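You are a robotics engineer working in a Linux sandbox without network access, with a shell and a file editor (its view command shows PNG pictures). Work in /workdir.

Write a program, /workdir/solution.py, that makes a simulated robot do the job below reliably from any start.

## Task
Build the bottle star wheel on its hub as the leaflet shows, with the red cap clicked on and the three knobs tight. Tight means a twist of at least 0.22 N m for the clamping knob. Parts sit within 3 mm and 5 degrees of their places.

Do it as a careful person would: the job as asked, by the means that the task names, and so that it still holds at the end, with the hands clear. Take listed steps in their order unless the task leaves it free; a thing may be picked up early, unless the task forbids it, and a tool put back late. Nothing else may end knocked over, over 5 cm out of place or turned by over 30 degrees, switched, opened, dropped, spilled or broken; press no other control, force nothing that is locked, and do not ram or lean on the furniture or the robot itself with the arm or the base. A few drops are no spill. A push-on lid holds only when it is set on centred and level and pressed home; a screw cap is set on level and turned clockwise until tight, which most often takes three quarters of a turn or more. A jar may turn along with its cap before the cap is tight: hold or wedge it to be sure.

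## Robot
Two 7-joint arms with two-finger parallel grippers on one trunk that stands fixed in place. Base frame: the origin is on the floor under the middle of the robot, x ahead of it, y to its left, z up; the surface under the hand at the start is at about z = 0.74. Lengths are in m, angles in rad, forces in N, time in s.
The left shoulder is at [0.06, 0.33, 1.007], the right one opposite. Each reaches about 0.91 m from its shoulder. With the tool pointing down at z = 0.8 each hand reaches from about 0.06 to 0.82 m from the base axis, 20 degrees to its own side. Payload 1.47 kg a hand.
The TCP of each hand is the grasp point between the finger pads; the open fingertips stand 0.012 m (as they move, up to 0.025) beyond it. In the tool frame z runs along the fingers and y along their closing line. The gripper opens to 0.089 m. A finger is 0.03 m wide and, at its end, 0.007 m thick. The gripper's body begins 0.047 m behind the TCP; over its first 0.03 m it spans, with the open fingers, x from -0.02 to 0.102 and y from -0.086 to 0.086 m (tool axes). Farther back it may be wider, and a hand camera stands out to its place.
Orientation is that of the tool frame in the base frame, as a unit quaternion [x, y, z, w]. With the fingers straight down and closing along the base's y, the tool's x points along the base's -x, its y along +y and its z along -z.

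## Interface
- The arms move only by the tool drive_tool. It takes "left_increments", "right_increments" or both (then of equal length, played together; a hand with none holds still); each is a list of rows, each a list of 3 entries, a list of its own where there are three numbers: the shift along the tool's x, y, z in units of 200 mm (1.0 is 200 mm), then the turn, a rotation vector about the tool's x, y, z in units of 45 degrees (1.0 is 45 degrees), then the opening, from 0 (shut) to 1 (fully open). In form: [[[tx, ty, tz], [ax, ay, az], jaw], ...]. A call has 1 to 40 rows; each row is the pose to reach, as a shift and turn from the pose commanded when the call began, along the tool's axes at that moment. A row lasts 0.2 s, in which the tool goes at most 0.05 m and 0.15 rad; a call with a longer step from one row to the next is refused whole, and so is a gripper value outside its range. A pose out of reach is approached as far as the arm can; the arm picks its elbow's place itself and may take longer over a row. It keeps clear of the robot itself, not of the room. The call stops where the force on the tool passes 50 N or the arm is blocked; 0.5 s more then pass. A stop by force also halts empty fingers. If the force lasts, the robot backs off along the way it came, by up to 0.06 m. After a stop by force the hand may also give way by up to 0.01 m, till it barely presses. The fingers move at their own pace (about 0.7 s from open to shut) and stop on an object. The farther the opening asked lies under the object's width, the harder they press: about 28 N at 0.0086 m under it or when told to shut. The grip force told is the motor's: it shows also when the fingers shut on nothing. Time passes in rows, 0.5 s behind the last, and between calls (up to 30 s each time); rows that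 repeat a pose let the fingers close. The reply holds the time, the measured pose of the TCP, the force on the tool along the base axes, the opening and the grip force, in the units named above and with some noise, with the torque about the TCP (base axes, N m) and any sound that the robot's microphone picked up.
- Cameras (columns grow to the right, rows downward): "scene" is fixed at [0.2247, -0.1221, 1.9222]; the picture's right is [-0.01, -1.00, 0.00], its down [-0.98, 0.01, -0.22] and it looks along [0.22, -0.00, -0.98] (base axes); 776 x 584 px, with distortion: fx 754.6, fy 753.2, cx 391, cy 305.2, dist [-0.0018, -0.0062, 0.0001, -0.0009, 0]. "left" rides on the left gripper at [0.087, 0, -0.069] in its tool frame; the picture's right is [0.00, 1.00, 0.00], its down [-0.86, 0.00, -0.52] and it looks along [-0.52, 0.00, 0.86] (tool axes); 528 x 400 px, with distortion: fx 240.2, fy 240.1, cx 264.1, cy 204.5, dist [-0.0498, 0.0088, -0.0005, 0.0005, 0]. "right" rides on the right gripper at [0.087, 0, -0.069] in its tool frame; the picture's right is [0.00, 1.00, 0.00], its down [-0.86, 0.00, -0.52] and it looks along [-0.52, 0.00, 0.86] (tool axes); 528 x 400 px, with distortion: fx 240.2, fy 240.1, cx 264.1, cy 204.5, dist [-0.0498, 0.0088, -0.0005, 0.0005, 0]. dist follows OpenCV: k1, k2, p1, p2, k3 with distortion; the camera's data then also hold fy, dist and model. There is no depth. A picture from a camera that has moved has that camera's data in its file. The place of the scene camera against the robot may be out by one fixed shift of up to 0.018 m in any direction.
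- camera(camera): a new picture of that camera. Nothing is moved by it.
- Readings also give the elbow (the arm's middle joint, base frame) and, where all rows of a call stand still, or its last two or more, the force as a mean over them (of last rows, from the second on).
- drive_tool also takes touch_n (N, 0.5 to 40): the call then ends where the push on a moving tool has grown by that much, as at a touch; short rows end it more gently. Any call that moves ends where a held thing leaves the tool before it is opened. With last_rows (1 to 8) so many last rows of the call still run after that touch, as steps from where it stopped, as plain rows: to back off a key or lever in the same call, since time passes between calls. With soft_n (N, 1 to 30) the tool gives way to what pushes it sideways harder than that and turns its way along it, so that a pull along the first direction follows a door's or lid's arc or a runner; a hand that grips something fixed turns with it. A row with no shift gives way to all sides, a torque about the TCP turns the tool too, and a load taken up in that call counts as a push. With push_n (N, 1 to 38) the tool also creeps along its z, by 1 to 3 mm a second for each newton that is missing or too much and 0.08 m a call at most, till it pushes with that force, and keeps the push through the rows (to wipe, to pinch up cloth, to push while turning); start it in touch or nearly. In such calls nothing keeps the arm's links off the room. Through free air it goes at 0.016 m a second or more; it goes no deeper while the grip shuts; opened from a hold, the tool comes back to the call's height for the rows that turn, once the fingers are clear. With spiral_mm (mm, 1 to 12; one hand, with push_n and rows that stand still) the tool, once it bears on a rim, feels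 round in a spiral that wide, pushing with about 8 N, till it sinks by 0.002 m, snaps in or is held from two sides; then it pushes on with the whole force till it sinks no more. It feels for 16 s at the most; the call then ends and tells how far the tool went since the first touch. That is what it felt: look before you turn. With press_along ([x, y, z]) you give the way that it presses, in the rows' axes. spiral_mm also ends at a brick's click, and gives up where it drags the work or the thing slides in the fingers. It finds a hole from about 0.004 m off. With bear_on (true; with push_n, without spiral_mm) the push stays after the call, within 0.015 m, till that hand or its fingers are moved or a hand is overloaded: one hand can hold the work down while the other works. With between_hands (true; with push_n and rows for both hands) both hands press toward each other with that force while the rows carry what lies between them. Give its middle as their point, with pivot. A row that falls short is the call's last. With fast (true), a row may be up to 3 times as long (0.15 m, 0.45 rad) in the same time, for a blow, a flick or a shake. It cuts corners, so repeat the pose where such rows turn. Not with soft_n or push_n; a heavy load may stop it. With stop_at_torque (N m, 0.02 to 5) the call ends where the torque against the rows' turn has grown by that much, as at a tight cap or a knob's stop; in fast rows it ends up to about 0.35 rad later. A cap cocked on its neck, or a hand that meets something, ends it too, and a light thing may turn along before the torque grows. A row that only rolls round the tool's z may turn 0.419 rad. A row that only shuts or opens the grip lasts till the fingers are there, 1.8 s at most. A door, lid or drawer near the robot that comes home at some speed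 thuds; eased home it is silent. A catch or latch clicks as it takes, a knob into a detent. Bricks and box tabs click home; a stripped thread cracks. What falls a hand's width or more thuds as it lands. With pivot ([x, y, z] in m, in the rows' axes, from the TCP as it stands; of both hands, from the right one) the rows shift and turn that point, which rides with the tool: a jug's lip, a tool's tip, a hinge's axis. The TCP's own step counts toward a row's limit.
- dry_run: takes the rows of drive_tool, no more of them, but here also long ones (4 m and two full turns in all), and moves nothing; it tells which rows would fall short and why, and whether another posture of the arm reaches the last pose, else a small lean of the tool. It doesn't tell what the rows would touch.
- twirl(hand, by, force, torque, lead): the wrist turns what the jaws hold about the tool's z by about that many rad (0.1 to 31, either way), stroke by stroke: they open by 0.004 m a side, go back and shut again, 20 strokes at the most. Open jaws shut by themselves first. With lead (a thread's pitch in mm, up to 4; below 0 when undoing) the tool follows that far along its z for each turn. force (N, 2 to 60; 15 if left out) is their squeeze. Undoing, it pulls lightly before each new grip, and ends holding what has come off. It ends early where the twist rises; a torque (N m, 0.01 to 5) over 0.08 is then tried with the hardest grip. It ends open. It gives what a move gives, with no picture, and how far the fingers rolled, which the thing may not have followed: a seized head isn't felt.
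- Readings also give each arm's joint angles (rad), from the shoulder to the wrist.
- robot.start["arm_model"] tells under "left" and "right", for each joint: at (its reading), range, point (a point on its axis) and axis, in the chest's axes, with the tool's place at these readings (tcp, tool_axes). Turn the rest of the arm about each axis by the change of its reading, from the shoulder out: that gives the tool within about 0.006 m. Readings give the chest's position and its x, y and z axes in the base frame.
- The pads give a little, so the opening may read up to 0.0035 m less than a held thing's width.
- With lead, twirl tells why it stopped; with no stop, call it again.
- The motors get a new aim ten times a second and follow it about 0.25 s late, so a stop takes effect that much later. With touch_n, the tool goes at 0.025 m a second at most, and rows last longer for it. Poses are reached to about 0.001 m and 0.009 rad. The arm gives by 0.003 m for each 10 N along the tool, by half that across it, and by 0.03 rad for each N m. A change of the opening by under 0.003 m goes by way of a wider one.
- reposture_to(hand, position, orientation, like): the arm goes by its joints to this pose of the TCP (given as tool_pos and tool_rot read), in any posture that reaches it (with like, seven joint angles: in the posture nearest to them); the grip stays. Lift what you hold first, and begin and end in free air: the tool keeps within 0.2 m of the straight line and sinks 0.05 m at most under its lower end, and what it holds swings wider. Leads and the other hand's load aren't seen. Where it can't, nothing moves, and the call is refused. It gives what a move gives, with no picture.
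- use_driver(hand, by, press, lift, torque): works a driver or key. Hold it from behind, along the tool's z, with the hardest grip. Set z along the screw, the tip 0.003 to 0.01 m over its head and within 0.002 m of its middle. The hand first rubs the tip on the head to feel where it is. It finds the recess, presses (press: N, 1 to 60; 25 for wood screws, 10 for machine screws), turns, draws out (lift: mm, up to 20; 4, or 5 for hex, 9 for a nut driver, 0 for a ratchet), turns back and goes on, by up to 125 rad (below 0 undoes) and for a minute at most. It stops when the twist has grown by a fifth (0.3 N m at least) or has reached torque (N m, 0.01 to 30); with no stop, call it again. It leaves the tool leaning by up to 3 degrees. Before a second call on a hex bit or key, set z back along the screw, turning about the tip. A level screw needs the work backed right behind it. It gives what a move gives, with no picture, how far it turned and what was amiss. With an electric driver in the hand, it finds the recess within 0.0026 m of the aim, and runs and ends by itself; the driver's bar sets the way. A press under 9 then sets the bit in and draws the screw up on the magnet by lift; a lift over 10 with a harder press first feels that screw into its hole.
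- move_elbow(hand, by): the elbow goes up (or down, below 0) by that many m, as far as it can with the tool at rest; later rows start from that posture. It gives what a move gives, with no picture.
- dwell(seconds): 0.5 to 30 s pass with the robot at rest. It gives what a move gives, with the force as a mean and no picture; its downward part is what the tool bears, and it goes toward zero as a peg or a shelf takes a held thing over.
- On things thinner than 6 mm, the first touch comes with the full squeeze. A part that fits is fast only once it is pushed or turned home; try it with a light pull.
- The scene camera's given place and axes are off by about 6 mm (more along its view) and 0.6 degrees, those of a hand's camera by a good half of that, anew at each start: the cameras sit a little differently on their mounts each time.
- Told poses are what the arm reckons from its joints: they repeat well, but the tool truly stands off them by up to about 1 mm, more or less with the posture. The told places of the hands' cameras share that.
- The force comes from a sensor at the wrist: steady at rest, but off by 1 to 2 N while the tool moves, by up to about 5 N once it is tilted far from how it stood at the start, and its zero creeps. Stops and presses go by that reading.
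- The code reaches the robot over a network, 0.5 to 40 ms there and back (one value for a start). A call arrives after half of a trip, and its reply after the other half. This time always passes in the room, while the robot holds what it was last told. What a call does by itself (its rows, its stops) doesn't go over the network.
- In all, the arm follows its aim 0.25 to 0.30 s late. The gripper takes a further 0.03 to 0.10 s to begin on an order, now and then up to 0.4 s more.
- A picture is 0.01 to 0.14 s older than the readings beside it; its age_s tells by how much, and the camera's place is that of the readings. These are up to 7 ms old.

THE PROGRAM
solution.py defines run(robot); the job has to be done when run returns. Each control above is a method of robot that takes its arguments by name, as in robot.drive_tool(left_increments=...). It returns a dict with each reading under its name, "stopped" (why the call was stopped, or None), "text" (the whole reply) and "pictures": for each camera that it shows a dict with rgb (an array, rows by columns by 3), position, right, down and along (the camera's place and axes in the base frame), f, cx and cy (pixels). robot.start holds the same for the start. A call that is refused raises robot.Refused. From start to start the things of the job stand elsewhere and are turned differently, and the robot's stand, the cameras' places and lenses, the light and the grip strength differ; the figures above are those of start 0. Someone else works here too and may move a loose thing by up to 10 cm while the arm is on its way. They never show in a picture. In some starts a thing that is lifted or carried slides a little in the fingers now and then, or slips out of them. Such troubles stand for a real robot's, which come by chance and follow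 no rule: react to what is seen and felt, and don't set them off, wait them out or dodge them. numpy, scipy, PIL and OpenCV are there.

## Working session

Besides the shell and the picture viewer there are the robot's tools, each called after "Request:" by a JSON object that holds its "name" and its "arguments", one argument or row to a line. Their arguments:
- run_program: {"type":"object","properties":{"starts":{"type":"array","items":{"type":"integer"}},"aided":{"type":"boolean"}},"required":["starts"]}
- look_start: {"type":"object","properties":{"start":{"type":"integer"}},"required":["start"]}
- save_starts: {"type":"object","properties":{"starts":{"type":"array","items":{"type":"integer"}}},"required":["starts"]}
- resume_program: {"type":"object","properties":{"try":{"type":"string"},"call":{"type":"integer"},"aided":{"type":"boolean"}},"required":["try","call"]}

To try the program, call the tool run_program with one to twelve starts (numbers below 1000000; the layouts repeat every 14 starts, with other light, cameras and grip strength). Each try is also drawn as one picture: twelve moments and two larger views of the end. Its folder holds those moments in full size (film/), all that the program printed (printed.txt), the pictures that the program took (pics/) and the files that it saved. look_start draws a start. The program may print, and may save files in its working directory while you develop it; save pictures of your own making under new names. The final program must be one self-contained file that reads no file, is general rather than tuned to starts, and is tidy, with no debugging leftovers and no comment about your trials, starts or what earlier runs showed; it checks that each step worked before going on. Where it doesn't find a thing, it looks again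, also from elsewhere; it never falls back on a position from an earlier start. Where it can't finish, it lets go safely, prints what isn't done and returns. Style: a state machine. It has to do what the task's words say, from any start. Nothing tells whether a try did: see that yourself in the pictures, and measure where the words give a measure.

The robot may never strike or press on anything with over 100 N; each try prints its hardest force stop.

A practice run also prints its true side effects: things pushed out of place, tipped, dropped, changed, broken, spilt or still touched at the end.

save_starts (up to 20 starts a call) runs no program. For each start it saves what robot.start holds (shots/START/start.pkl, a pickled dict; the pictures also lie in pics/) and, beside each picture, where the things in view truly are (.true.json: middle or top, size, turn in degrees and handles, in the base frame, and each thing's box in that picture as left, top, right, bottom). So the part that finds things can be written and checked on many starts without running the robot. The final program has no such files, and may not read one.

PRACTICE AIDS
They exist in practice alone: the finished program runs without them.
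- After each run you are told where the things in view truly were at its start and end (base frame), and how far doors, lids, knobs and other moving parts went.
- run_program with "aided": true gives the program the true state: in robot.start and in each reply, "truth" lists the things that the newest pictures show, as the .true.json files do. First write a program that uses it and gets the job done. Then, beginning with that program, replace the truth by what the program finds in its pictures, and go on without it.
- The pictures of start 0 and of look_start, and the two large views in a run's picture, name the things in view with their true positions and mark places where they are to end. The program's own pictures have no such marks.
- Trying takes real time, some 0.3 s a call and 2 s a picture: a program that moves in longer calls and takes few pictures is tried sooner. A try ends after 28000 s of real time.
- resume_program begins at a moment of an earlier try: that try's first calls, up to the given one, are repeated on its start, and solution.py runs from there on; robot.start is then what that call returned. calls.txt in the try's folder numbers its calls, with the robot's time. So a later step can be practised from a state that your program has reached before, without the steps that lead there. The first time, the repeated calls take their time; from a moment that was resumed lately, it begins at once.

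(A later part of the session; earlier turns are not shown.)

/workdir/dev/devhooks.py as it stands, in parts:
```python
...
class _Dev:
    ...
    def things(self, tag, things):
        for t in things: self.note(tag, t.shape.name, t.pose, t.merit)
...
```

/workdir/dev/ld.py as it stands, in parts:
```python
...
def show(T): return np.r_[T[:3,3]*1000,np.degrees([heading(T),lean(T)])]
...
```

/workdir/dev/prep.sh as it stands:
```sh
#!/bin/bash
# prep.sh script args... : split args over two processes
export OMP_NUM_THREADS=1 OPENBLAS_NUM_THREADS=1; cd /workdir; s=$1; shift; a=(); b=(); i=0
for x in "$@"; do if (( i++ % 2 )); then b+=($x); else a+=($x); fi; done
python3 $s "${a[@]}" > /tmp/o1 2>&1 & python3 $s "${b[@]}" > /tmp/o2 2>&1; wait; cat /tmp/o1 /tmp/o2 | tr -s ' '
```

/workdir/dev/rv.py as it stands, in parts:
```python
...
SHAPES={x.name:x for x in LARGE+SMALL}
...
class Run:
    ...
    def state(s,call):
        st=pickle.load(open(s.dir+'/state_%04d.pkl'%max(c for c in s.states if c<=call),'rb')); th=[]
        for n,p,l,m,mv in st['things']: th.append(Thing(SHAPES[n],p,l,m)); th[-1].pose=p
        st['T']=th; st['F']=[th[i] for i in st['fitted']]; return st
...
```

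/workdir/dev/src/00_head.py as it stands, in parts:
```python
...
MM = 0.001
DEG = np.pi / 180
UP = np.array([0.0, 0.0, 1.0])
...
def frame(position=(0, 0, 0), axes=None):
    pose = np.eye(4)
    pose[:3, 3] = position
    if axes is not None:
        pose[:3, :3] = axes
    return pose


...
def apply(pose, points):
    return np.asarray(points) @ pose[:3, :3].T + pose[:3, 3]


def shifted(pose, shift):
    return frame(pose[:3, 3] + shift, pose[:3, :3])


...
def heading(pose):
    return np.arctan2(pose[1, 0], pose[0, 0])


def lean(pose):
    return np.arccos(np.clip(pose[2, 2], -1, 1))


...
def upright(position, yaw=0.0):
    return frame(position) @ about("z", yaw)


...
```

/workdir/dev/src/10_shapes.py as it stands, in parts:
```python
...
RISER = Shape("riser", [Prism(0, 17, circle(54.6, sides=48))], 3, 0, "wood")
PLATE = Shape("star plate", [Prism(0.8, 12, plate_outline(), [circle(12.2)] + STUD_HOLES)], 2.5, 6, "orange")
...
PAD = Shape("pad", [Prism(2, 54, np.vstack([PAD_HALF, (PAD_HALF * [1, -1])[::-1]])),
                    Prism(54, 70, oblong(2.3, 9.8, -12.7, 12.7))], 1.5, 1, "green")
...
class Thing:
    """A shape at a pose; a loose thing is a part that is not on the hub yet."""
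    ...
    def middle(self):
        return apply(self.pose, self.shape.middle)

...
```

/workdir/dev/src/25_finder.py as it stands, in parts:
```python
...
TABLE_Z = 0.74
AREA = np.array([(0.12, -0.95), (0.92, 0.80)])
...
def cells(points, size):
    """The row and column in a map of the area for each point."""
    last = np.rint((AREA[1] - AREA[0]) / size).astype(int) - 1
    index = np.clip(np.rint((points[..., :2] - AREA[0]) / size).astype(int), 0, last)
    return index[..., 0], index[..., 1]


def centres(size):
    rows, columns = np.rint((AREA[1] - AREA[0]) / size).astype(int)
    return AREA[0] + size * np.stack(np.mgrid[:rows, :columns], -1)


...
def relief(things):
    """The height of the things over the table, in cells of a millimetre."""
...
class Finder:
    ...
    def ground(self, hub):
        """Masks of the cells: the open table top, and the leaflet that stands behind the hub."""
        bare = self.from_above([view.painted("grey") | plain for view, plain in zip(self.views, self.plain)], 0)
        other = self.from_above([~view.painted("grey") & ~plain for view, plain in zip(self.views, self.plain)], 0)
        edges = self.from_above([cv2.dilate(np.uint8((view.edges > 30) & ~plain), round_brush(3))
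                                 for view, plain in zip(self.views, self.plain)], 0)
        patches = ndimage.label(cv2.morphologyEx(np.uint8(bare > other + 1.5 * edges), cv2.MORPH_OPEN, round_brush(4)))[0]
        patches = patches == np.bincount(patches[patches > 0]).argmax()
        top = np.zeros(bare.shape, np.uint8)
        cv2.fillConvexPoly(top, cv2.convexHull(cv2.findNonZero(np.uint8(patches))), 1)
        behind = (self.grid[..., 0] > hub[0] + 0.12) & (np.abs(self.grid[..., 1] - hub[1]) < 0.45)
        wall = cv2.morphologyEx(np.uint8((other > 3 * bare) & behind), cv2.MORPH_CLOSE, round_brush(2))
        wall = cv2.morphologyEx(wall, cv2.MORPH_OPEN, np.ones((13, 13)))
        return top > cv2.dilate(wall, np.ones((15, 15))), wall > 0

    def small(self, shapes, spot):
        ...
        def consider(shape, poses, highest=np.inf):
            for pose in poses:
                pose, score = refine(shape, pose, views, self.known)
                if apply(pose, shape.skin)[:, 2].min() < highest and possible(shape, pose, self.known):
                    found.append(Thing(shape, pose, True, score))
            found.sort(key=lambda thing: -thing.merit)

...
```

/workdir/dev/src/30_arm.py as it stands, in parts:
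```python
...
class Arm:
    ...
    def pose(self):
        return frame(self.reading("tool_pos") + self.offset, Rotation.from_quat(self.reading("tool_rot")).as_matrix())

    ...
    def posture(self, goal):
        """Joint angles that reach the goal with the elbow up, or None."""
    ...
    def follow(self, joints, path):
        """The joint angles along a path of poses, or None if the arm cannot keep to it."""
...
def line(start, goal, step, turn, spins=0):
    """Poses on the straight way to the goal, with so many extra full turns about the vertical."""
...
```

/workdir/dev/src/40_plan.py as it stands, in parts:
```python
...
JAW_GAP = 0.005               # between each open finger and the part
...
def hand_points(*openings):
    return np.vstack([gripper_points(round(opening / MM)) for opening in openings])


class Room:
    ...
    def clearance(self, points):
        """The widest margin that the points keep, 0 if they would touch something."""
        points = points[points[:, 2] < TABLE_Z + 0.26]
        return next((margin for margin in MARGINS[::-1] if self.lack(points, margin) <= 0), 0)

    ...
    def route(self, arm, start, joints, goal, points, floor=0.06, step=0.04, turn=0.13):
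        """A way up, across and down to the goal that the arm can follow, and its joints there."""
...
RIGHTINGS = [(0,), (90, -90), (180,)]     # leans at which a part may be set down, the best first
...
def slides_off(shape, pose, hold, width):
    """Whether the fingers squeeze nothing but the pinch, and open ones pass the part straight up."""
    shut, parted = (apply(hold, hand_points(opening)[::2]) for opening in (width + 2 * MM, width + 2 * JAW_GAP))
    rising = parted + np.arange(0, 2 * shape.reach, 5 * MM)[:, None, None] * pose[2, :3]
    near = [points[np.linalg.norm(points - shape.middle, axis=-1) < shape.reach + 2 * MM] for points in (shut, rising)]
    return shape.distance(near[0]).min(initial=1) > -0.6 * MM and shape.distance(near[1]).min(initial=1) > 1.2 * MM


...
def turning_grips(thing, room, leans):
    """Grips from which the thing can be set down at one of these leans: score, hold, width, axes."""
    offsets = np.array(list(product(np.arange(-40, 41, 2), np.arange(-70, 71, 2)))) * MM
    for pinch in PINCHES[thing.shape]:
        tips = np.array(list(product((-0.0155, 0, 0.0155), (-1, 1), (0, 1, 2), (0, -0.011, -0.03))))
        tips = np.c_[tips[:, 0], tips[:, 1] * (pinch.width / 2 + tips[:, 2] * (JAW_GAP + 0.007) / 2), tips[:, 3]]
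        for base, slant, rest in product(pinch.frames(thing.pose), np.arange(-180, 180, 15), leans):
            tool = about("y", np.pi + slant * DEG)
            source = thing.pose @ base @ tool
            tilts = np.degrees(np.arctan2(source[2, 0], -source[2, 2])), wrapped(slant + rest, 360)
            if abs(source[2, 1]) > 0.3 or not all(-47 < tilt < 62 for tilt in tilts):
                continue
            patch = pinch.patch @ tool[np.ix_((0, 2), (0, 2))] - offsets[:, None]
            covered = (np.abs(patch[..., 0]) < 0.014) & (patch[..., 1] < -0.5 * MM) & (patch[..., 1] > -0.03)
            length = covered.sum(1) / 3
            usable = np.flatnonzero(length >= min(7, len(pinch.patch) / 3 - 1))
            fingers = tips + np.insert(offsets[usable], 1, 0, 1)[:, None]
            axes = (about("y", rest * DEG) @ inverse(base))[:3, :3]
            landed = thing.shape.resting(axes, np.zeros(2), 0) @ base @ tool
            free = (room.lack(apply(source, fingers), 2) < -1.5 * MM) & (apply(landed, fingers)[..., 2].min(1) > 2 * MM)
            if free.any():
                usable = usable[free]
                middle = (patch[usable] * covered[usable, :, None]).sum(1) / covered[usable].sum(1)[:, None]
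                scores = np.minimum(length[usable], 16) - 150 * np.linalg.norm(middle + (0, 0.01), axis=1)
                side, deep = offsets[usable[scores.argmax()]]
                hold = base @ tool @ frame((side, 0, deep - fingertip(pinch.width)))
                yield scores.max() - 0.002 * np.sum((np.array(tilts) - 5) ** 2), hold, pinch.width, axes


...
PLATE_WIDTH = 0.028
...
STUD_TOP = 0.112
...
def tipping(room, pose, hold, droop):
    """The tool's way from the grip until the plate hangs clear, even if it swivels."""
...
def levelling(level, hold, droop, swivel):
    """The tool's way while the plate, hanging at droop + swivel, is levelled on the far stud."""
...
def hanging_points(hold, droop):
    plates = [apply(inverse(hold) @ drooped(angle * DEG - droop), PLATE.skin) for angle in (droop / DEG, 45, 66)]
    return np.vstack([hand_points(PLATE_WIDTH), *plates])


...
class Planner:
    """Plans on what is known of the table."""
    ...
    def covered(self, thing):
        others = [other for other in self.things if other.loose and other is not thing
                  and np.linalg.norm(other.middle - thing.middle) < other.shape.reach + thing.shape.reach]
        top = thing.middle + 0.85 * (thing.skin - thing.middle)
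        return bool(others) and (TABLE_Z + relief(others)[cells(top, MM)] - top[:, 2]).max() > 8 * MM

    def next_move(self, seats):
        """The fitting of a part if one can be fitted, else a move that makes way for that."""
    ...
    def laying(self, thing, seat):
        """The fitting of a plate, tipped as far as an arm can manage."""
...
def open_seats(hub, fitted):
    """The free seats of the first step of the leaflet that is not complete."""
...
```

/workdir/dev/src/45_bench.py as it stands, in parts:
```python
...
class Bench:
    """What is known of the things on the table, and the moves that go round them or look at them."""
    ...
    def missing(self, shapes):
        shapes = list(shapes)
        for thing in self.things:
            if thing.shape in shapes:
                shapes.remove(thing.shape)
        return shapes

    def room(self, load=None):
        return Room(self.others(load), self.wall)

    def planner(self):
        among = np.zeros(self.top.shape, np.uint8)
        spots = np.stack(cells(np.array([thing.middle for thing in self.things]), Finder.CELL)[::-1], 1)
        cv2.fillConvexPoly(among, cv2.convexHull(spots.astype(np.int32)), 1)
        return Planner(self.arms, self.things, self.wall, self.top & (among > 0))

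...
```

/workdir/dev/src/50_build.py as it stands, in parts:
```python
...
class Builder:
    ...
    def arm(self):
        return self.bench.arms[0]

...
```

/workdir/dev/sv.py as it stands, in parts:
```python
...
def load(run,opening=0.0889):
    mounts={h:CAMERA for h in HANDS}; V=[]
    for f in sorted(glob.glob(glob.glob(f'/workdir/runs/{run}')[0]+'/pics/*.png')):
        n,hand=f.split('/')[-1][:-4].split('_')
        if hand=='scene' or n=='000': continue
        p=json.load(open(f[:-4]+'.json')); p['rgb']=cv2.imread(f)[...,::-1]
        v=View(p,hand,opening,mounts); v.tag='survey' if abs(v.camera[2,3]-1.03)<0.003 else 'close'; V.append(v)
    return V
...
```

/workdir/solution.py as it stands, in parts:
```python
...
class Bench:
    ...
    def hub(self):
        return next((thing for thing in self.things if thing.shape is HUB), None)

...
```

View /workdir/view/a.png

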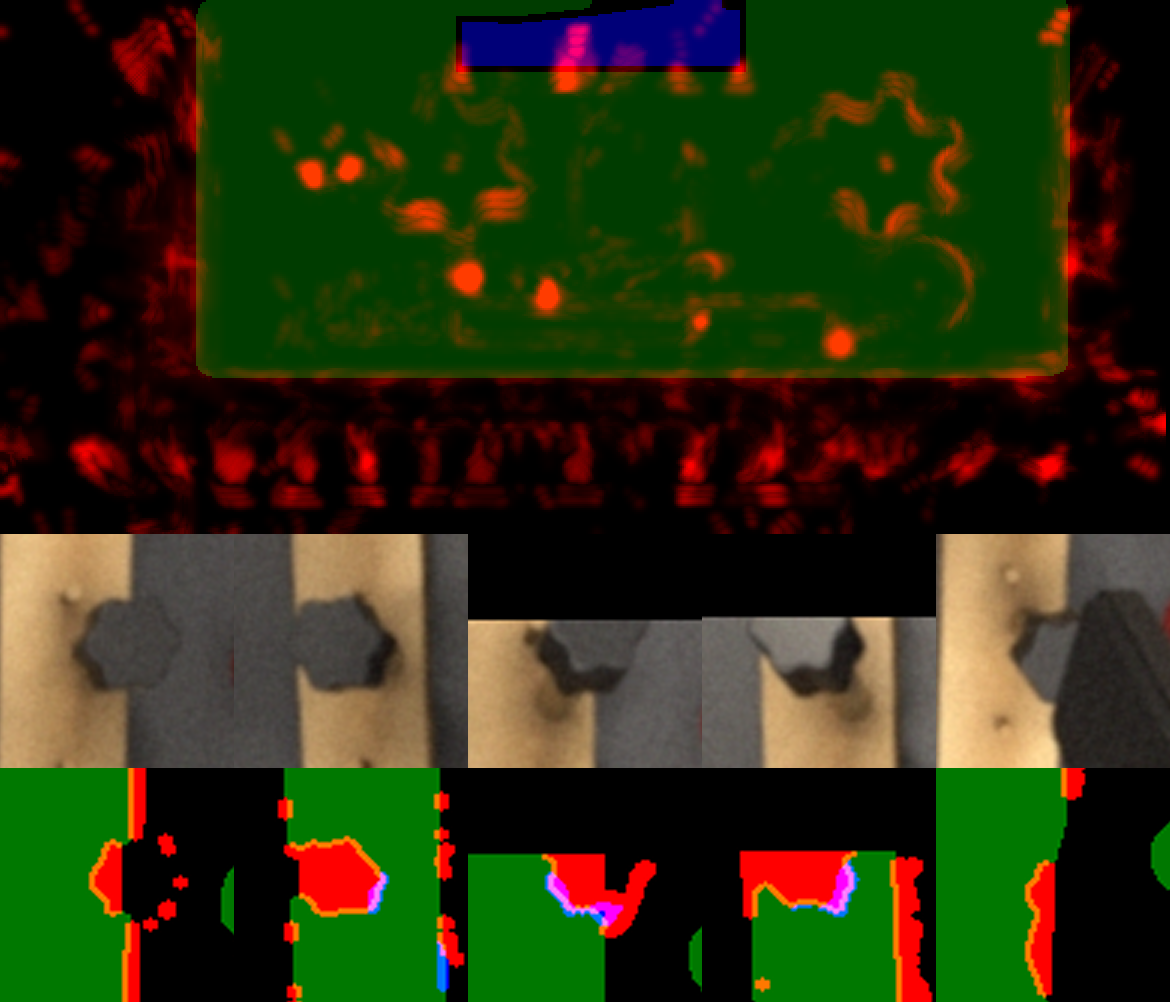

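```bash
cd /workdir; python3 - <<'E'
p='dev/src/25_finder.py'; s=open(p).read()
s=s.replace("return top > cv2.dilate(wall, np.ones((15, 15))), wall > 0","return top > cv2.dilate(np.maximum.accumulate(wall), np.ones((15, 15))), wall > 0")
s=s.replace("found.append(Thing(shape, pose, True, score))","found.append(Thing(shape, pose, True, score * (1 if len(views) > 1 else 0.8)))")
open(p,'w').write(s)
E
cat > /tmp/v5.py <<'E'
__name__='x'; exec(open('/workdir/dev/replay.py').read())
ims=[]
for f in sorted(glob.glob('dev/cache/r_*.pkl'),key=lambda f:int(f[-6:-4])%14):
    T,top,wall=pickle.load(open(f,'rb')); T=[Thing(SHAPES[n],p,l,m) for n,p,l,m in T]
    h=relief(T)[cells(centres(0.003),MM)]
    im=np.dstack([np.clip(h*4000,0,255)+0,top*70+np.clip(h*4000,0,185),wall*200]).astype(np.uint8)[::-1,::-1].copy()
    im=cv2.resize(im,None,fx=0.7,fy=0.7,interpolation=cv2.INTER_AREA); cv2.putText(im,str(int(f[-6:-4])%14),(3,15),0,0.5,(255,255,255)); ims.append(im)
ims.append(0*im)
cv2.imwrite('view/a.png',np.vstack([np.hstack(ims[i:i+3]) for i in range(0,15,3)])[...,::-1])
E
python3 /tmp/v5.py
```

```text
(no output)
```

View /workdir/view/a.png

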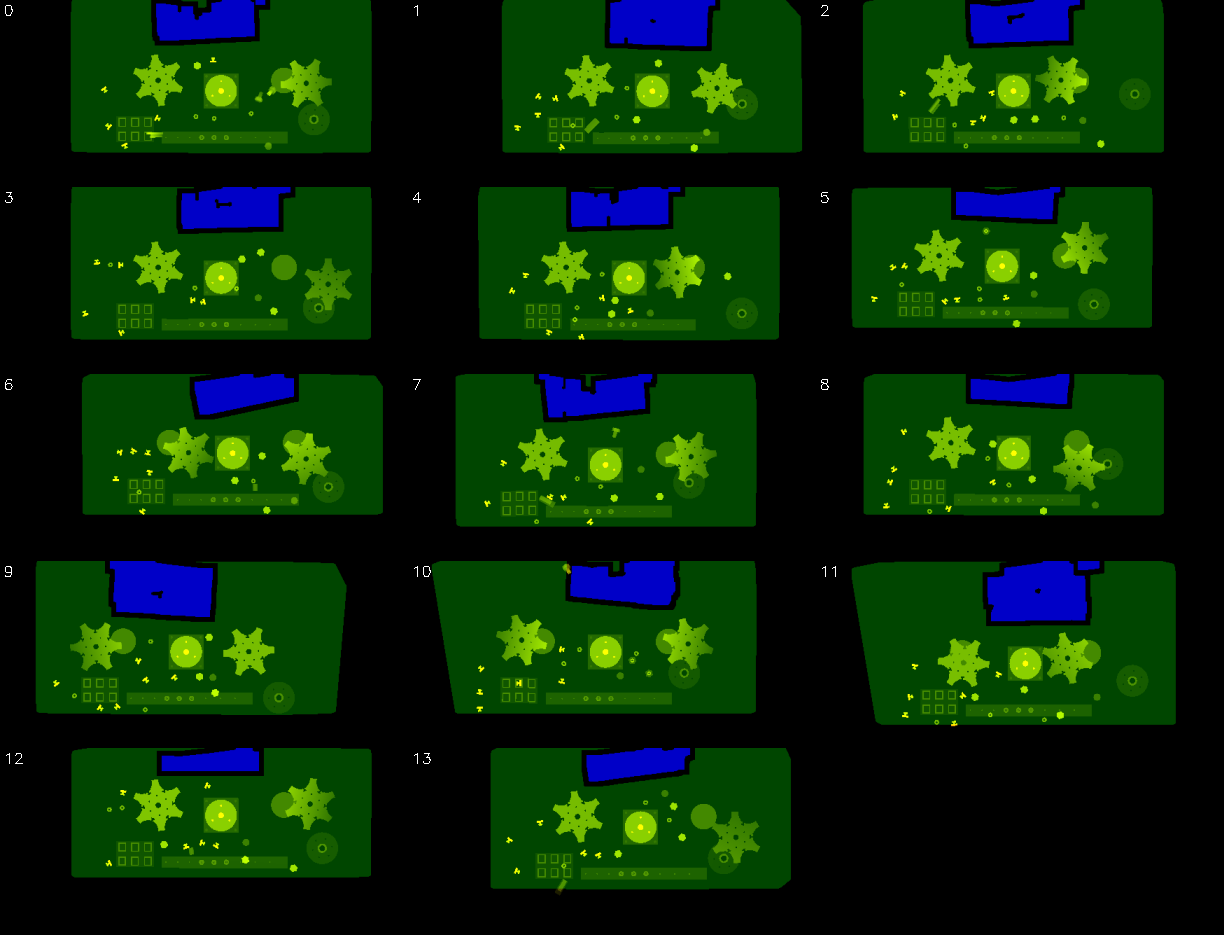

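```bash
cd /workdir; cat > dev/simplan.py <<'E'
_n=__name__; __name__='x'; exec(open('/workdir/dev/replay.py').read()); __name__=_n
class FakeRobot:
    def __init__(s,L): s.start=pickle.load(open(f'/workdir/shots/{L}/start.pkl','rb'))
def bench_of(L):
    f=[f for f in glob.glob('/workdir/dev/cache/r_*.pkl') if int(f[-6:-4])%14==L][0]; T,top,wall=pickle.load(open(f,'rb'))
    b=Bench(FakeRobot(L)); b.things=[Thing(SHAPES[n],p,l,m) for n,p,l,m in T]; b.top,b.wall=top,wall; return b
tl=lambda T:'%.0f'%np.degrees(np.arctan2(T[2,0],-T[2,2]))
def simulate(L,b=None,stop=None):
    b=b or bench_of(L); out=[]; T0=time.time()
    while len(out)<45:
        seats=open_seats(b.hub,b.fitted)
        if not seats or seats[0].shape is stop: break
        if not any(t.loose and t.shape is seats[0].shape for t in b.things): out.append('MISSING '+seats[0].shape.name); break
        t0=time.time()
        try: plan=b.planner().next_move(seats)
        except Trouble as e: out.append('FAIL '+str(e)+str([show(t.pose).round() for t in b.things if t.loose and t.shape is seats[0].shape])); break
        t=plan.thing; b.arms.sort(key=lambda a:a is not plan.arm)
        d=f'{plan.arm.hand[0].upper()}:{t.shape.name.split()[-1]}'
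        if t.shape is PLATE:
            d+='(D%.0f psi%.0f%s)'%(plan.droop/DEG,heading(plan.goal)/DEG,' out' if plan.hold[0,0]>0 else '')
            if lean(t.pose)<2*DEG and t.pose[2,3]>0.752 and b.missing([RISER]*2): b.things.append(Thing(RISER,upright((*t.pose[:2,3],TABLE_Z))))
        elif not plan.seat: d+='[%.0f>%.0f w%.0f tilt %s>%s %s to %s]'%(lean(t.pose)/DEG,lean(plan.goal)/DEG,plan.width/MM,tl(t.pose@plan.hold),tl(plan.goal@plan.hold),(t.middle[:2]*100).round().astype(int),(plan.goal[:2,3]*100).round().astype(int))
        elif t.shape is PAD: d+='%.0f'%(plan.width/MM)
        if time.time()-t0>4: d+='<%.0fs>'%(time.time()-t0)
        out.append(d)
        if plan.seat: t.pose=frame(plan.seat.pose[:3,3],plan.goal[:3,:3]); t.loose=False; b.fitted.append(t)
        else: t.pose=plan.goal; t.moves+=1
    print(L," ".join(o for o in out if "(" in o or "FAIL" in o or "MISS" in o or "<" in o or '[' in o),len(out),'%.0fs'%(time.time()-T0),flush=True); return b
if __name__=='__main__':
  for L in map(int,sys.argv[1:]): simulate(L)
E
OMP_NUM_THREADS=1 python3 dev/replay.py 019_start38; time dev/prep.sh dev/simplan.py $(seq 0 13)
```

```text
019_start38 382 60s hub:1.00 sta:0.68 sta:0.74 cla:0.71 rai:0.54 tra:0.48 ris:0.77 ris:0.57 pad:0.60 pad:0.66 pad:0.61 pad:0.60 pad:0.67 pad:0.65 red:0.70 was:0.49 was:0.68 was:0.52 kno:0.53 spa:0.47 spa:0.57 spa:0.57 kno:0.55 kno:0.39
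0 R:spacer[0>0 w20 tilt 0>-0 [ 41 -12] to [46 0]] R:plate(D55 psi-60) R:plate(D55 psi60) L:pad[63>0 w20 tilt -3>60 [34 13] to [44 2]] L:pad[0>0 w25 tilt 0>-0 [38 33] to [50 4]] R:knob[71>0 w33 tilt -25>45 [ 50 -32] to [44 0]] R:knob[137>90 w16 tilt -2>45 [ 53 -36] to [46 1]] R:knob[90>0 w33 tilt -30>60 [44 0] to [44 0]] 25 8s
2 R:pad[0>0 w25 tilt 0>-0 [52 4] to [46 13]] R:knob[0>0 w30 tilt 0>-0 [41 -5] to [ 43 -21]] R:plate(D55 psi-60) L:plate(D55 psi60) FAIL no way to fit a pad[array([436., 308., 751., 52., 90.])] 13 4s
4 R:knob[0>0 w33 tilt 0>-0 [43 -9] to [46 2]] R:spacer[0>0 w20 tilt 0>-0 [55 -3] to [ 43 -28]] R:plate(D55 psi-60) R:plate(D55 psi-60) L:pad[0>0 w20 tilt 0>-0 [54 29] to [46 9]] L:pad[0>0 w25 tilt 0>-0 [47 35] to [46 9]] 23 8s
6 R:knob[0>0 w33 tilt 0>-0 [ 46 -21] to [ 50 -36]] R:knob[0>0 w33 tilt 0>-0 [ 57 -33] to [ 55 -37]] R:plate(D55 psi60) R:spacer[90>90 w20 tilt -0>-0 [ 43 -30] to [ 45 -33]] R:spacer[90>0 w20 tilt 60>-30 [ 44 -34] to [ 44 -30]] R:plate(D55 psi60) L:pad[0>0 w20 tilt 0>-0 [59 23] to [53 -1]] L:pad[0>0 w20 tilt 0>-0 [58 28] to [53 -1]] L:pad[0>0 w25 tilt 0>-0 [47 30] to [53 -1]] 26 9s
8 L:knob[0>0 w30 tilt 0>-0 [62 4] to [50 11]] L:spacer[0>0 w20 tilt 0>-0 [56 6] to [44 9]] L:plate(D0 psi180)<13s> R:plate(D55 psi60) L:pad[0>0 w25 tilt 0>-0 [35 50] to [46 17]] 22 20s
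10 R:spacer[0>0 w20 tilt 0>-0 [54 6] to [39 6]] R:knob[180>90 w16 tilt -45>45 [ 49 -16] to [ 50 -22]] R:cap[0>0 w30 tilt 0>-0 [ 43 -11] to [ 41 -18]] R:spacer[0>0 w20 tilt 0>-0 [ 52 -18] to [ 48 -27]] R:plate(D55 psi60) L:plate(D55 psi-60) R:knob[90>0 w33 tilt -30>60 [ 52 -23] to [ 52 -23]] R:knob[180>90 w16 tilt -45>45 [ 44 -24] to [46 18]] R:knob[90>90 w33 tilt 0>-0 [43 13] to [45 10]] R:knob[90>0 w33 tilt 45>-45 [43 9] to [43 9]] R:knob[90>0 w33 tilt -30>60 [48 17] to [50 13]] 28 10s
12 R:pad[0>0 w25 tilt 0>-0 [ 50 -13] to [ 53 -32]] R:plate(D0 psi180) L:spacer[0>0 w20 tilt 0>-0 [66 27] to [61 2]] L:spacer[0>0 w20 tilt 0>-0 [66 33] to [61 2]] R:pad[0>0 w25 tilt 0>-0 [51 -7] to [59 4]] R:spacer[90>90 w20 tilt 60>60 [48 -2] to [ 58 -43]] R:spacer[90>0 w20 tilt 60>-30 [ 57 -45] to [ 61 -32]] R:plate(D55 psi60) R:pad[0>0 w25 tilt 15>15 [76 -9] to [59 4]] L:pad[0>0 w25 tilt 0>-0 [73 27] to [59 4]] L:pad[0>0 w20 tilt 0>-0 [42 33] to [55 2]] 28 17s
1 L:spacer[0>0 w20 tilt 0>-0 [ 54 -14] to [48 -9]] R:knob[0>0 w33 tilt 0>-0 [ 65 -28] to [ 44 -41]] R:plate(D55 psi60) R:plate(D55 psi60) R:pad[90>0 w25 tilt 45>-45 [38 1] to [43 -9]] L:pad[0>0 w25 tilt 0>-0 [50 24] to [46 -7]] L:pad[0>0 w20 tilt 0>-0 [37 33] to [46 -7]] 24 8s
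3 R:spacer[0>0 w20 tilt 0>-0 [ 48 -22] to [ 52 -32]] R:knob[0>0 w33 tilt 0>-0 [ 61 -24] to [ 48 -37]] R:spacer[0>0 w20 tilt 0>-0 [49 -4] to [46 4]] R:pad[0>0 w25 tilt 0>-0 [43 -7] to [41 8]] R:plate(D55 psi-60) R:plate(D55 psi60) L:pad[0>0 w25 tilt 0>-0 [60 38] to [50 4]] L:pad[0>0 w25 tilt 0>-0 [38 43] to [50 4]] 25 9s
5 R:pad[0>0 w25 tilt 0>-0 [45 -2] to [ 50 -19]] L:plate(D55 psi60) R:plate(D55 psi-60) L:knob[180>90 w16 tilt 45>-45 [73 7] to [44 16]] L:knob[90>0 w33 tilt 45>-45 [46 17] to [48 15]] 22 6s
7 R:spacer[0>0 w20 tilt 0>-0 [44 -3] to [ 41 -18]] R:spacer[0>0 w20 tilt 0>-0 [47 7] to [46 11]] R:knob[90>90 w33 tilt -0>-0 [67 -9] to [ 42 -22]] L:plate(D55 psi60) R:plate(D55 psi60) L:pad[85>90 w25 tilt 5>-0 [37 20] to [46 13]] L:pad[90>0 w25 tilt -30>60 [43 11] to [43 11]] R:knob[90>0 w33 tilt -30>60 [ 44 -23] to [ 52 -23]] 25 8s
9 R:knob[0>0 w33 tilt 0>-0 [ 59 -10] to [ 46 -18]] R:knob[0>0 w33 tilt 0>-0 [42 -6] to [ 41 -18]] R:knob[0>0 w30 tilt -0>-0 [ 46 -18] to [ 46 -18]] R:knob[0>0 w30 tilt -0>-0 [ 41 -18] to [ 41 -18]] FAIL no way to fit a star plate[array([ 531., -269., 758., 34., 0.]), array([553., 385., 751., 32., 6.])] 5 10s
11 R:knob[0>0 w33 tilt 0>-0 [37 -9] to [37 4]] R:pad[0>0 w20 tilt 0>-0 [43 2] to [ 35 -25]] R:plate(D55 psi-60) L:plate(D55 psi60) L:pad[0>0 w25 tilt 15>15 [26 41] to [43 9]] 22 7s
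13 R:spacer[0>0 w20 tilt 0>-0 [ 69 -22] to [ 48 -34]] R:spacer[0>0 w20 tilt 0>-0 [ 61 -32] to [ 61 -37]] R:plate(D55 psi-60) R:plate(D55 psi-60) R:pad[90>90 w25 tilt 0>-0 [32 14] to [51 -5]] R:pad[90>0 w25 tilt -30>60 [48 -3] to [48 -3]] L:pad[0>0 w25 tilt 0>-0 [39 33] to [53 -1]] L:pad[0>0 w25 tilt 0>-0 [52 36] to [53 -1]] 25 8s
real	1m15.947s
user	2m10.800s
sys	0m1.954s
```

```bash
cd /workdir; cat > /tmp/d1.py <<'E'
__name__='x'; exec(open('/workdir/dev/simplan.py').read())
def why(b,t):
    P=b.planner(); room=P.room(t); print(show(t.pose),t.pose[2,:3],'covered',P.covered(t))
    for leans in RIGHTINGS[:1+round(lean(t.pose)/(90*DEG))]:
        grips=sorted(turning_grips(t,room,leans),key=lambda g:-g[0]); print(leans,len(grips))
        for sc,hold,width,axes in grips[:14]:
            tool=t.pose@hold
            print('  %.1f w%.1f'%(sc,width*1e3),show(tool).round(),tl(tool),'side %.2f'%tool[2,1],'clear',room.clearance(apply(tool,hand_points(width,width+2*JAW_GAP))),slides_off(t.shape,t.pose,hold,width),slides_off(t.shape,frame(axes=axes),hold,width),[[a.posture(shifted(tool,UP*r)) is not None for r in (0,.1)] for a in b.arms])
b=simulate(2); t=[t for t in b.things if t.loose and t.shape is PAD][0]; why(b,t)
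st=Run('017_start16').state(109); t0=[t for t in st['T'] if t.shape is PAD and lean(t.pose)>1][0]; t.pose=t0.pose; why(b,t)
b=simulate(0,stop=PAD); t=[t for t in b.things if t.shape is PAD and lean(t.pose)>0.5][0]; b.things=[x for x in b.things if x.shape is not PAD or x is t]
st=Run('019_start28').state(9999); t.pose=[t for t in st['T'] if t.shape is PAD and lean(t.pose)>0.5][0].pose; why(b,t)
E
OMP_NUM_THREADS=1 python3 /tmp/d1.py | tr -s ' '; grep -A3 "PLAN.*pad.*table" runs/017_start16/log.txt | grep PLAN
```

```text
2 R:pad[0>0 w25 tilt 0>-0 [52 4] to [46 13]] R:knob[0>0 w30 tilt 0>-0 [41 -5] to [ 43 -21]] R:plate(D55 psi-60) L:plate(D55 psi60) FAIL no way to fit a pad[array([436., 308., 751., 52., 90.])] 13 4s
[435.92 308.19 751.26 52.33 90. ] [0.34 0.94 0. ] covered False
(0,) 0
(90, -90) 0
[434.4 307.1 754.04 52.32 93.66] [ 0.23 0.97 -0.06] covered False
(0,) 4
 2.1 w20.3 [458. 282. 775. -29. 144.] -34 side -0.23 clear 8 True True [[True, True], [True, True]]
 0.3 w20.3 [460. 281. 774. 157. 130.] 49 side 0.23 clear 8 True True [[False, False], [True, True]]
 -2.1 w7.5 [491. 266. 774. 157. 130.] 49 side 0.23 clear 8 False False [[False, False], [True, True]]
 -2.7 w7.5 [484. 271. 775. -29. 144.] -34 side -0.23 clear 8 False False [[True, True], [True, True]]
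(90, -90) 18
 15.6 w20.3 [448. 290. 773. 143. 166.] 4 side 0.23 clear 5 True True [[False, False], [True, True]]
 15.5 w20.3 [448. 290. 773. -37. 166.] -4 side -0.23 clear 5 True True [[True, True], [True, True]]
 15.3 w20.3 [443. 294. 774. -40. 163.] 11 side -0.23 clear 2 True True [[True, True], [True, True]]
 14.3 w20.3 [443. 294. 774. 140. 163.] -11 side 0.23 clear 2 True True [[False, True], [True, True]]
 13.8 w20.3 [452. 287. 775. 147. 157.] 19 side 0.23 clear 8 True True [[False, False], [True, True]]
 12.4 w20.3 [452. 287. 775. -33. 157.] -19 side -0.23 clear 8 True True [[True, True], [True, True]]
 11.1 w20.3 [440. 296. 776. -44. 151.] 26 side -0.23 clear 2 True True [[True, True], [True, True]]
 9.3 w20.3 [452. 287. 775. 151. 144.] 34 side 0.23 clear 8 True True [[False, False], [True, True]]
 8.8 w20.3 [440. 296. 776. 136. 151.] -26 side 0.23 clear 2 True True [[True, True], [True, True]]
 6.7 w20.3 [452. 287. 775. -29. 144.] -34 side -0.23 clear 8 True True [[True, True], [True, True]]
 4.8 w20.3 [437. 298. 775. -49. 137.] 41 side -0.23 clear 2 True True [[False, True], [False, False]]
 3.4 w7.5 [484. 271. 775. 151. 144.] 34 side 0.23 clear 8 False False [[False, False], [True, True]]
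 2.5 w20.3 [448. 291. 774. 157. 130.] 49 side 0.23 clear 8 True True [[False, False], [True, True]]
 1.4 w20.3 [437. 298. 775. 131. 137.] -41 side 0.23 clear 0 True True [[False, True], [False, False]]
0 R:spacer[0>0 w20 tilt 0>-0 [ 41 -12] to [46 0]] R:plate(D55 psi-60) R:plate(D55 psi60) 6 2s
[338.27 104.84 747.22 -9.46 62.11] [ 0.3 -0.83 0.47] covered False
(0,) 0
(90, -90) 0
109 192 PLAN left pad [520. 42.5 739. 18.6 0. ] -> [462. 130. 740. 18.6 0. ] table w 25.4 droop 0 tool [ 525.8 44.4 813.9 -161.4 180. ]
356 609 PLAN left pad [434.4 307.1 754. 52.3 93.7] -> [462. 130. 740. 61.1 0. ] table w 20.3 droop 0 tool [457.9 282.2 775.2 -28.9 144. ]
```

```bash
cd /workdir; sed -i 's/abs(source\[2, 1\]) > 0.3 or/abs(source[2, 1]) > 0.5 or/' dev/src/40_plan.py; cat > /tmp/d2.py <<'E'
__name__='x'; exec(open('/workdir/dev/simplan.py').read())
from collections import Counter
def plate_way(self, arm, room, source, goal, hold, droop):
    key=(arm.hand,round(droop/DEG),'out' if hold[0,0]>0 else 'in',round(heading(goal)/DEG))
    def no(w): C[key+(w,)]+=1
    level = shifted(goal, UP * (self.hub.pose[2, 3] + STUD_TOP - goal[2, 3]))
    up, down = tipping(room, source, hold, droop), levelling(level, hold, droop, 60 * DEG - droop)
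    joints = arm.posture(source @ hold)
    if arm.posture(goal@hold) is None: return no('goal')
    if arm.posture(down[0]) is None: return no('down0')
    if joints is None: return no('src')
    if arm.posture(up[-1]) is None: return no('up')
    if room.clearance(np.vstack([apply(shifted(pose, UP * 3 * MM), hand_points(PLATE_WIDTH)) for pose in up[::3]])) < 1: return no('clear up')
    if room.clearance(np.vstack([apply(shifted(pose, UP * 3 * MM), hand_points(PLATE_WIDTH)) for pose in down[::3]])) < 1: return no('clear down')
    trail, down = arm.follow(joints, up), down + line(down[-1], goal @ hold, 0.02, 0.1)
    if not trail: return no('follow up')
    across, joints = room.route(arm, up[-1], trail[-1], down[0], hanging_points(hold, droop), 0) if trail else (None, None)
    if not across: return no('route')
    if not arm.follow(joints, down): return no('follow down')
    return no('OK')
for L in map(int,sys.argv[1:]):
  b=bench_of(L); b.things=[t for t in b.things if not (t.loose and t.shape is not PLATE and np.linalg.norm((t.middle-b.hub.middle)[:2])<0.14)]
  print('wall x',AREA[0,0]+0.003*np.flatnonzero(b.wall.any(1))[0], b.hub.middle)
  Planner.plate_way=plate_way
  for t in [t for t in b.things if t.shape is PLATE]:
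    C=Counter(); b.planner().laying(t,open_seats(b.hub,[])[0]); print(L,show(t.pose).round())
    for k in sorted({k[:4] for k in C}):
        if k[1] in (55,30,0):
            r={kk[4]:v for kk,v in C.items() if kk[:4]==k}
            if set(r)-{'goal','src'}: print('  ',k,r)
E
OMP_NUM_THREADS=1 python3 /tmp/d2.py 9 | tr -s ' '
```

```text
wall x 0.681 [ 0.53 -0. 0.8 ]
9 [ 531. -269. 758. 34. 0.]
 ('left', 0, 'in', -60) {'src': 12, 'OK': 3, 'route': 3}
 ('left', 0, 'in', 60) {'src': 12, 'OK': 6}
 ('left', 0, 'in', 180) {'OK': 3, 'src': 12, 'route': 3}
 ('left', 0, 'out', -60) {'src': 12, 'OK': 6}
 ('left', 0, 'out', 60) {'src': 12, 'OK': 6}
 ('left', 0, 'out', 180) {'OK': 6, 'src': 12}
 ('left', 30, 'in', -60) {'src': 12, 'up': 6}
 ('left', 30, 'in', 60) {'src': 12, 'up': 6}
 ('left', 30, 'in', 180) {'up': 6, 'src': 12}
 ('left', 30, 'out', -60) {'src': 12, 'up': 6}
 ('left', 30, 'out', 60) {'src': 12, 'up': 6}
 ('left', 30, 'out', 180) {'up': 6, 'src': 12}
 ('left', 55, 'in', -60) {'src': 12, 'up': 6}
 ('left', 55, 'in', 60) {'src': 12, 'up': 6}
 ('left', 55, 'in', 180) {'down0': 18}
 ('left', 55, 'out', -60) {'src': 12, 'up': 6}
 ('left', 55, 'out', 60) {'src': 12, 'up': 6}
 ('left', 55, 'out', 180) {'down0': 18}
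 ('right', 0, 'in', -60) {'OK': 15, 'route': 3}
 ('right', 0, 'in', 60) {'OK': 13, 'route': 5}
 ('right', 0, 'in', 180) {'OK': 18}
 ('right', 0, 'out', -60) {'OK': 18}
 ('right', 0, 'out', 60) {'OK': 18}
 ('right', 0, 'out', 180) {'OK': 18}
 ('right', 30, 'in', -60) {'OK': 12, 'route': 6}
 ('right', 30, 'in', 60) {'OK': 12, 'route': 6}
 ('right', 30, 'in', 180) {'route': 18}
 ('right', 30, 'out', -60) {'OK': 18}
 ('right', 30, 'out', 60) {'OK': 18}
 ('right', 30, 'out', 180) {'route': 18}
 ('right', 55, 'in', -60) {'OK': 9, 'route': 9}
 ('right', 55, 'in', 60) {'OK': 12, 'route': 6}
 ('right', 55, 'in', 180) {'down0': 18}
 ('right', 55, 'out', -60) {'OK': 9, 'route': 9}
 ('right', 55, 'out', 60) {'OK': 9, 'route': 9}
 ('right', 55, 'out', 180) {'down0': 18}
9 [553. 385. 751. 32. 6.]
 ('left', 0, 'in', -60) {'OK': 9, 'route': 2, 'follow down': 1}
 ('left', 0, 'in', 60) {'route': 3, 'OK': 9}
 ('left', 0, 'in', 180) {'OK': 12}
 ('left', 0, 'out', -60) {'OK': 9}
 ('left', 0, 'out', 60) {'OK': 9}
 ('left', 0, 'out', 180) {'OK': 9}
 ('left', 30, 'in', -60) {'follow down': 3, 'OK': 6, 'route': 3}
 ('left', 30, 'in', 60) {'route': 5, 'OK': 7}
 ('left', 30, 'in', 180) {'route': 12}
 ('left', 30, 'out', -60) {'OK': 9}
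 ('left', 30, 'out', 60) {'OK': 9}
 ('left', 30, 'out', 180) {'route': 9}
 ('left', 55, 'in', -60) {'OK': 9, 'route': 3}
 ('left', 55, 'in', 60) {'OK': 4, 'route': 8}
 ('left', 55, 'in', 180) {'down0': 12}
 ('left', 55, 'out', -60) {'OK': 5, 'route': 4}
 ('left', 55, 'out', 60) {'OK': 4, 'route': 5}
 ('left', 55, 'out', 180) {'down0': 9}
 ('right', 55, 'in', 180) {'down0': 12}
 ('right', 55, 'out', 180) {'down0': 9}
```

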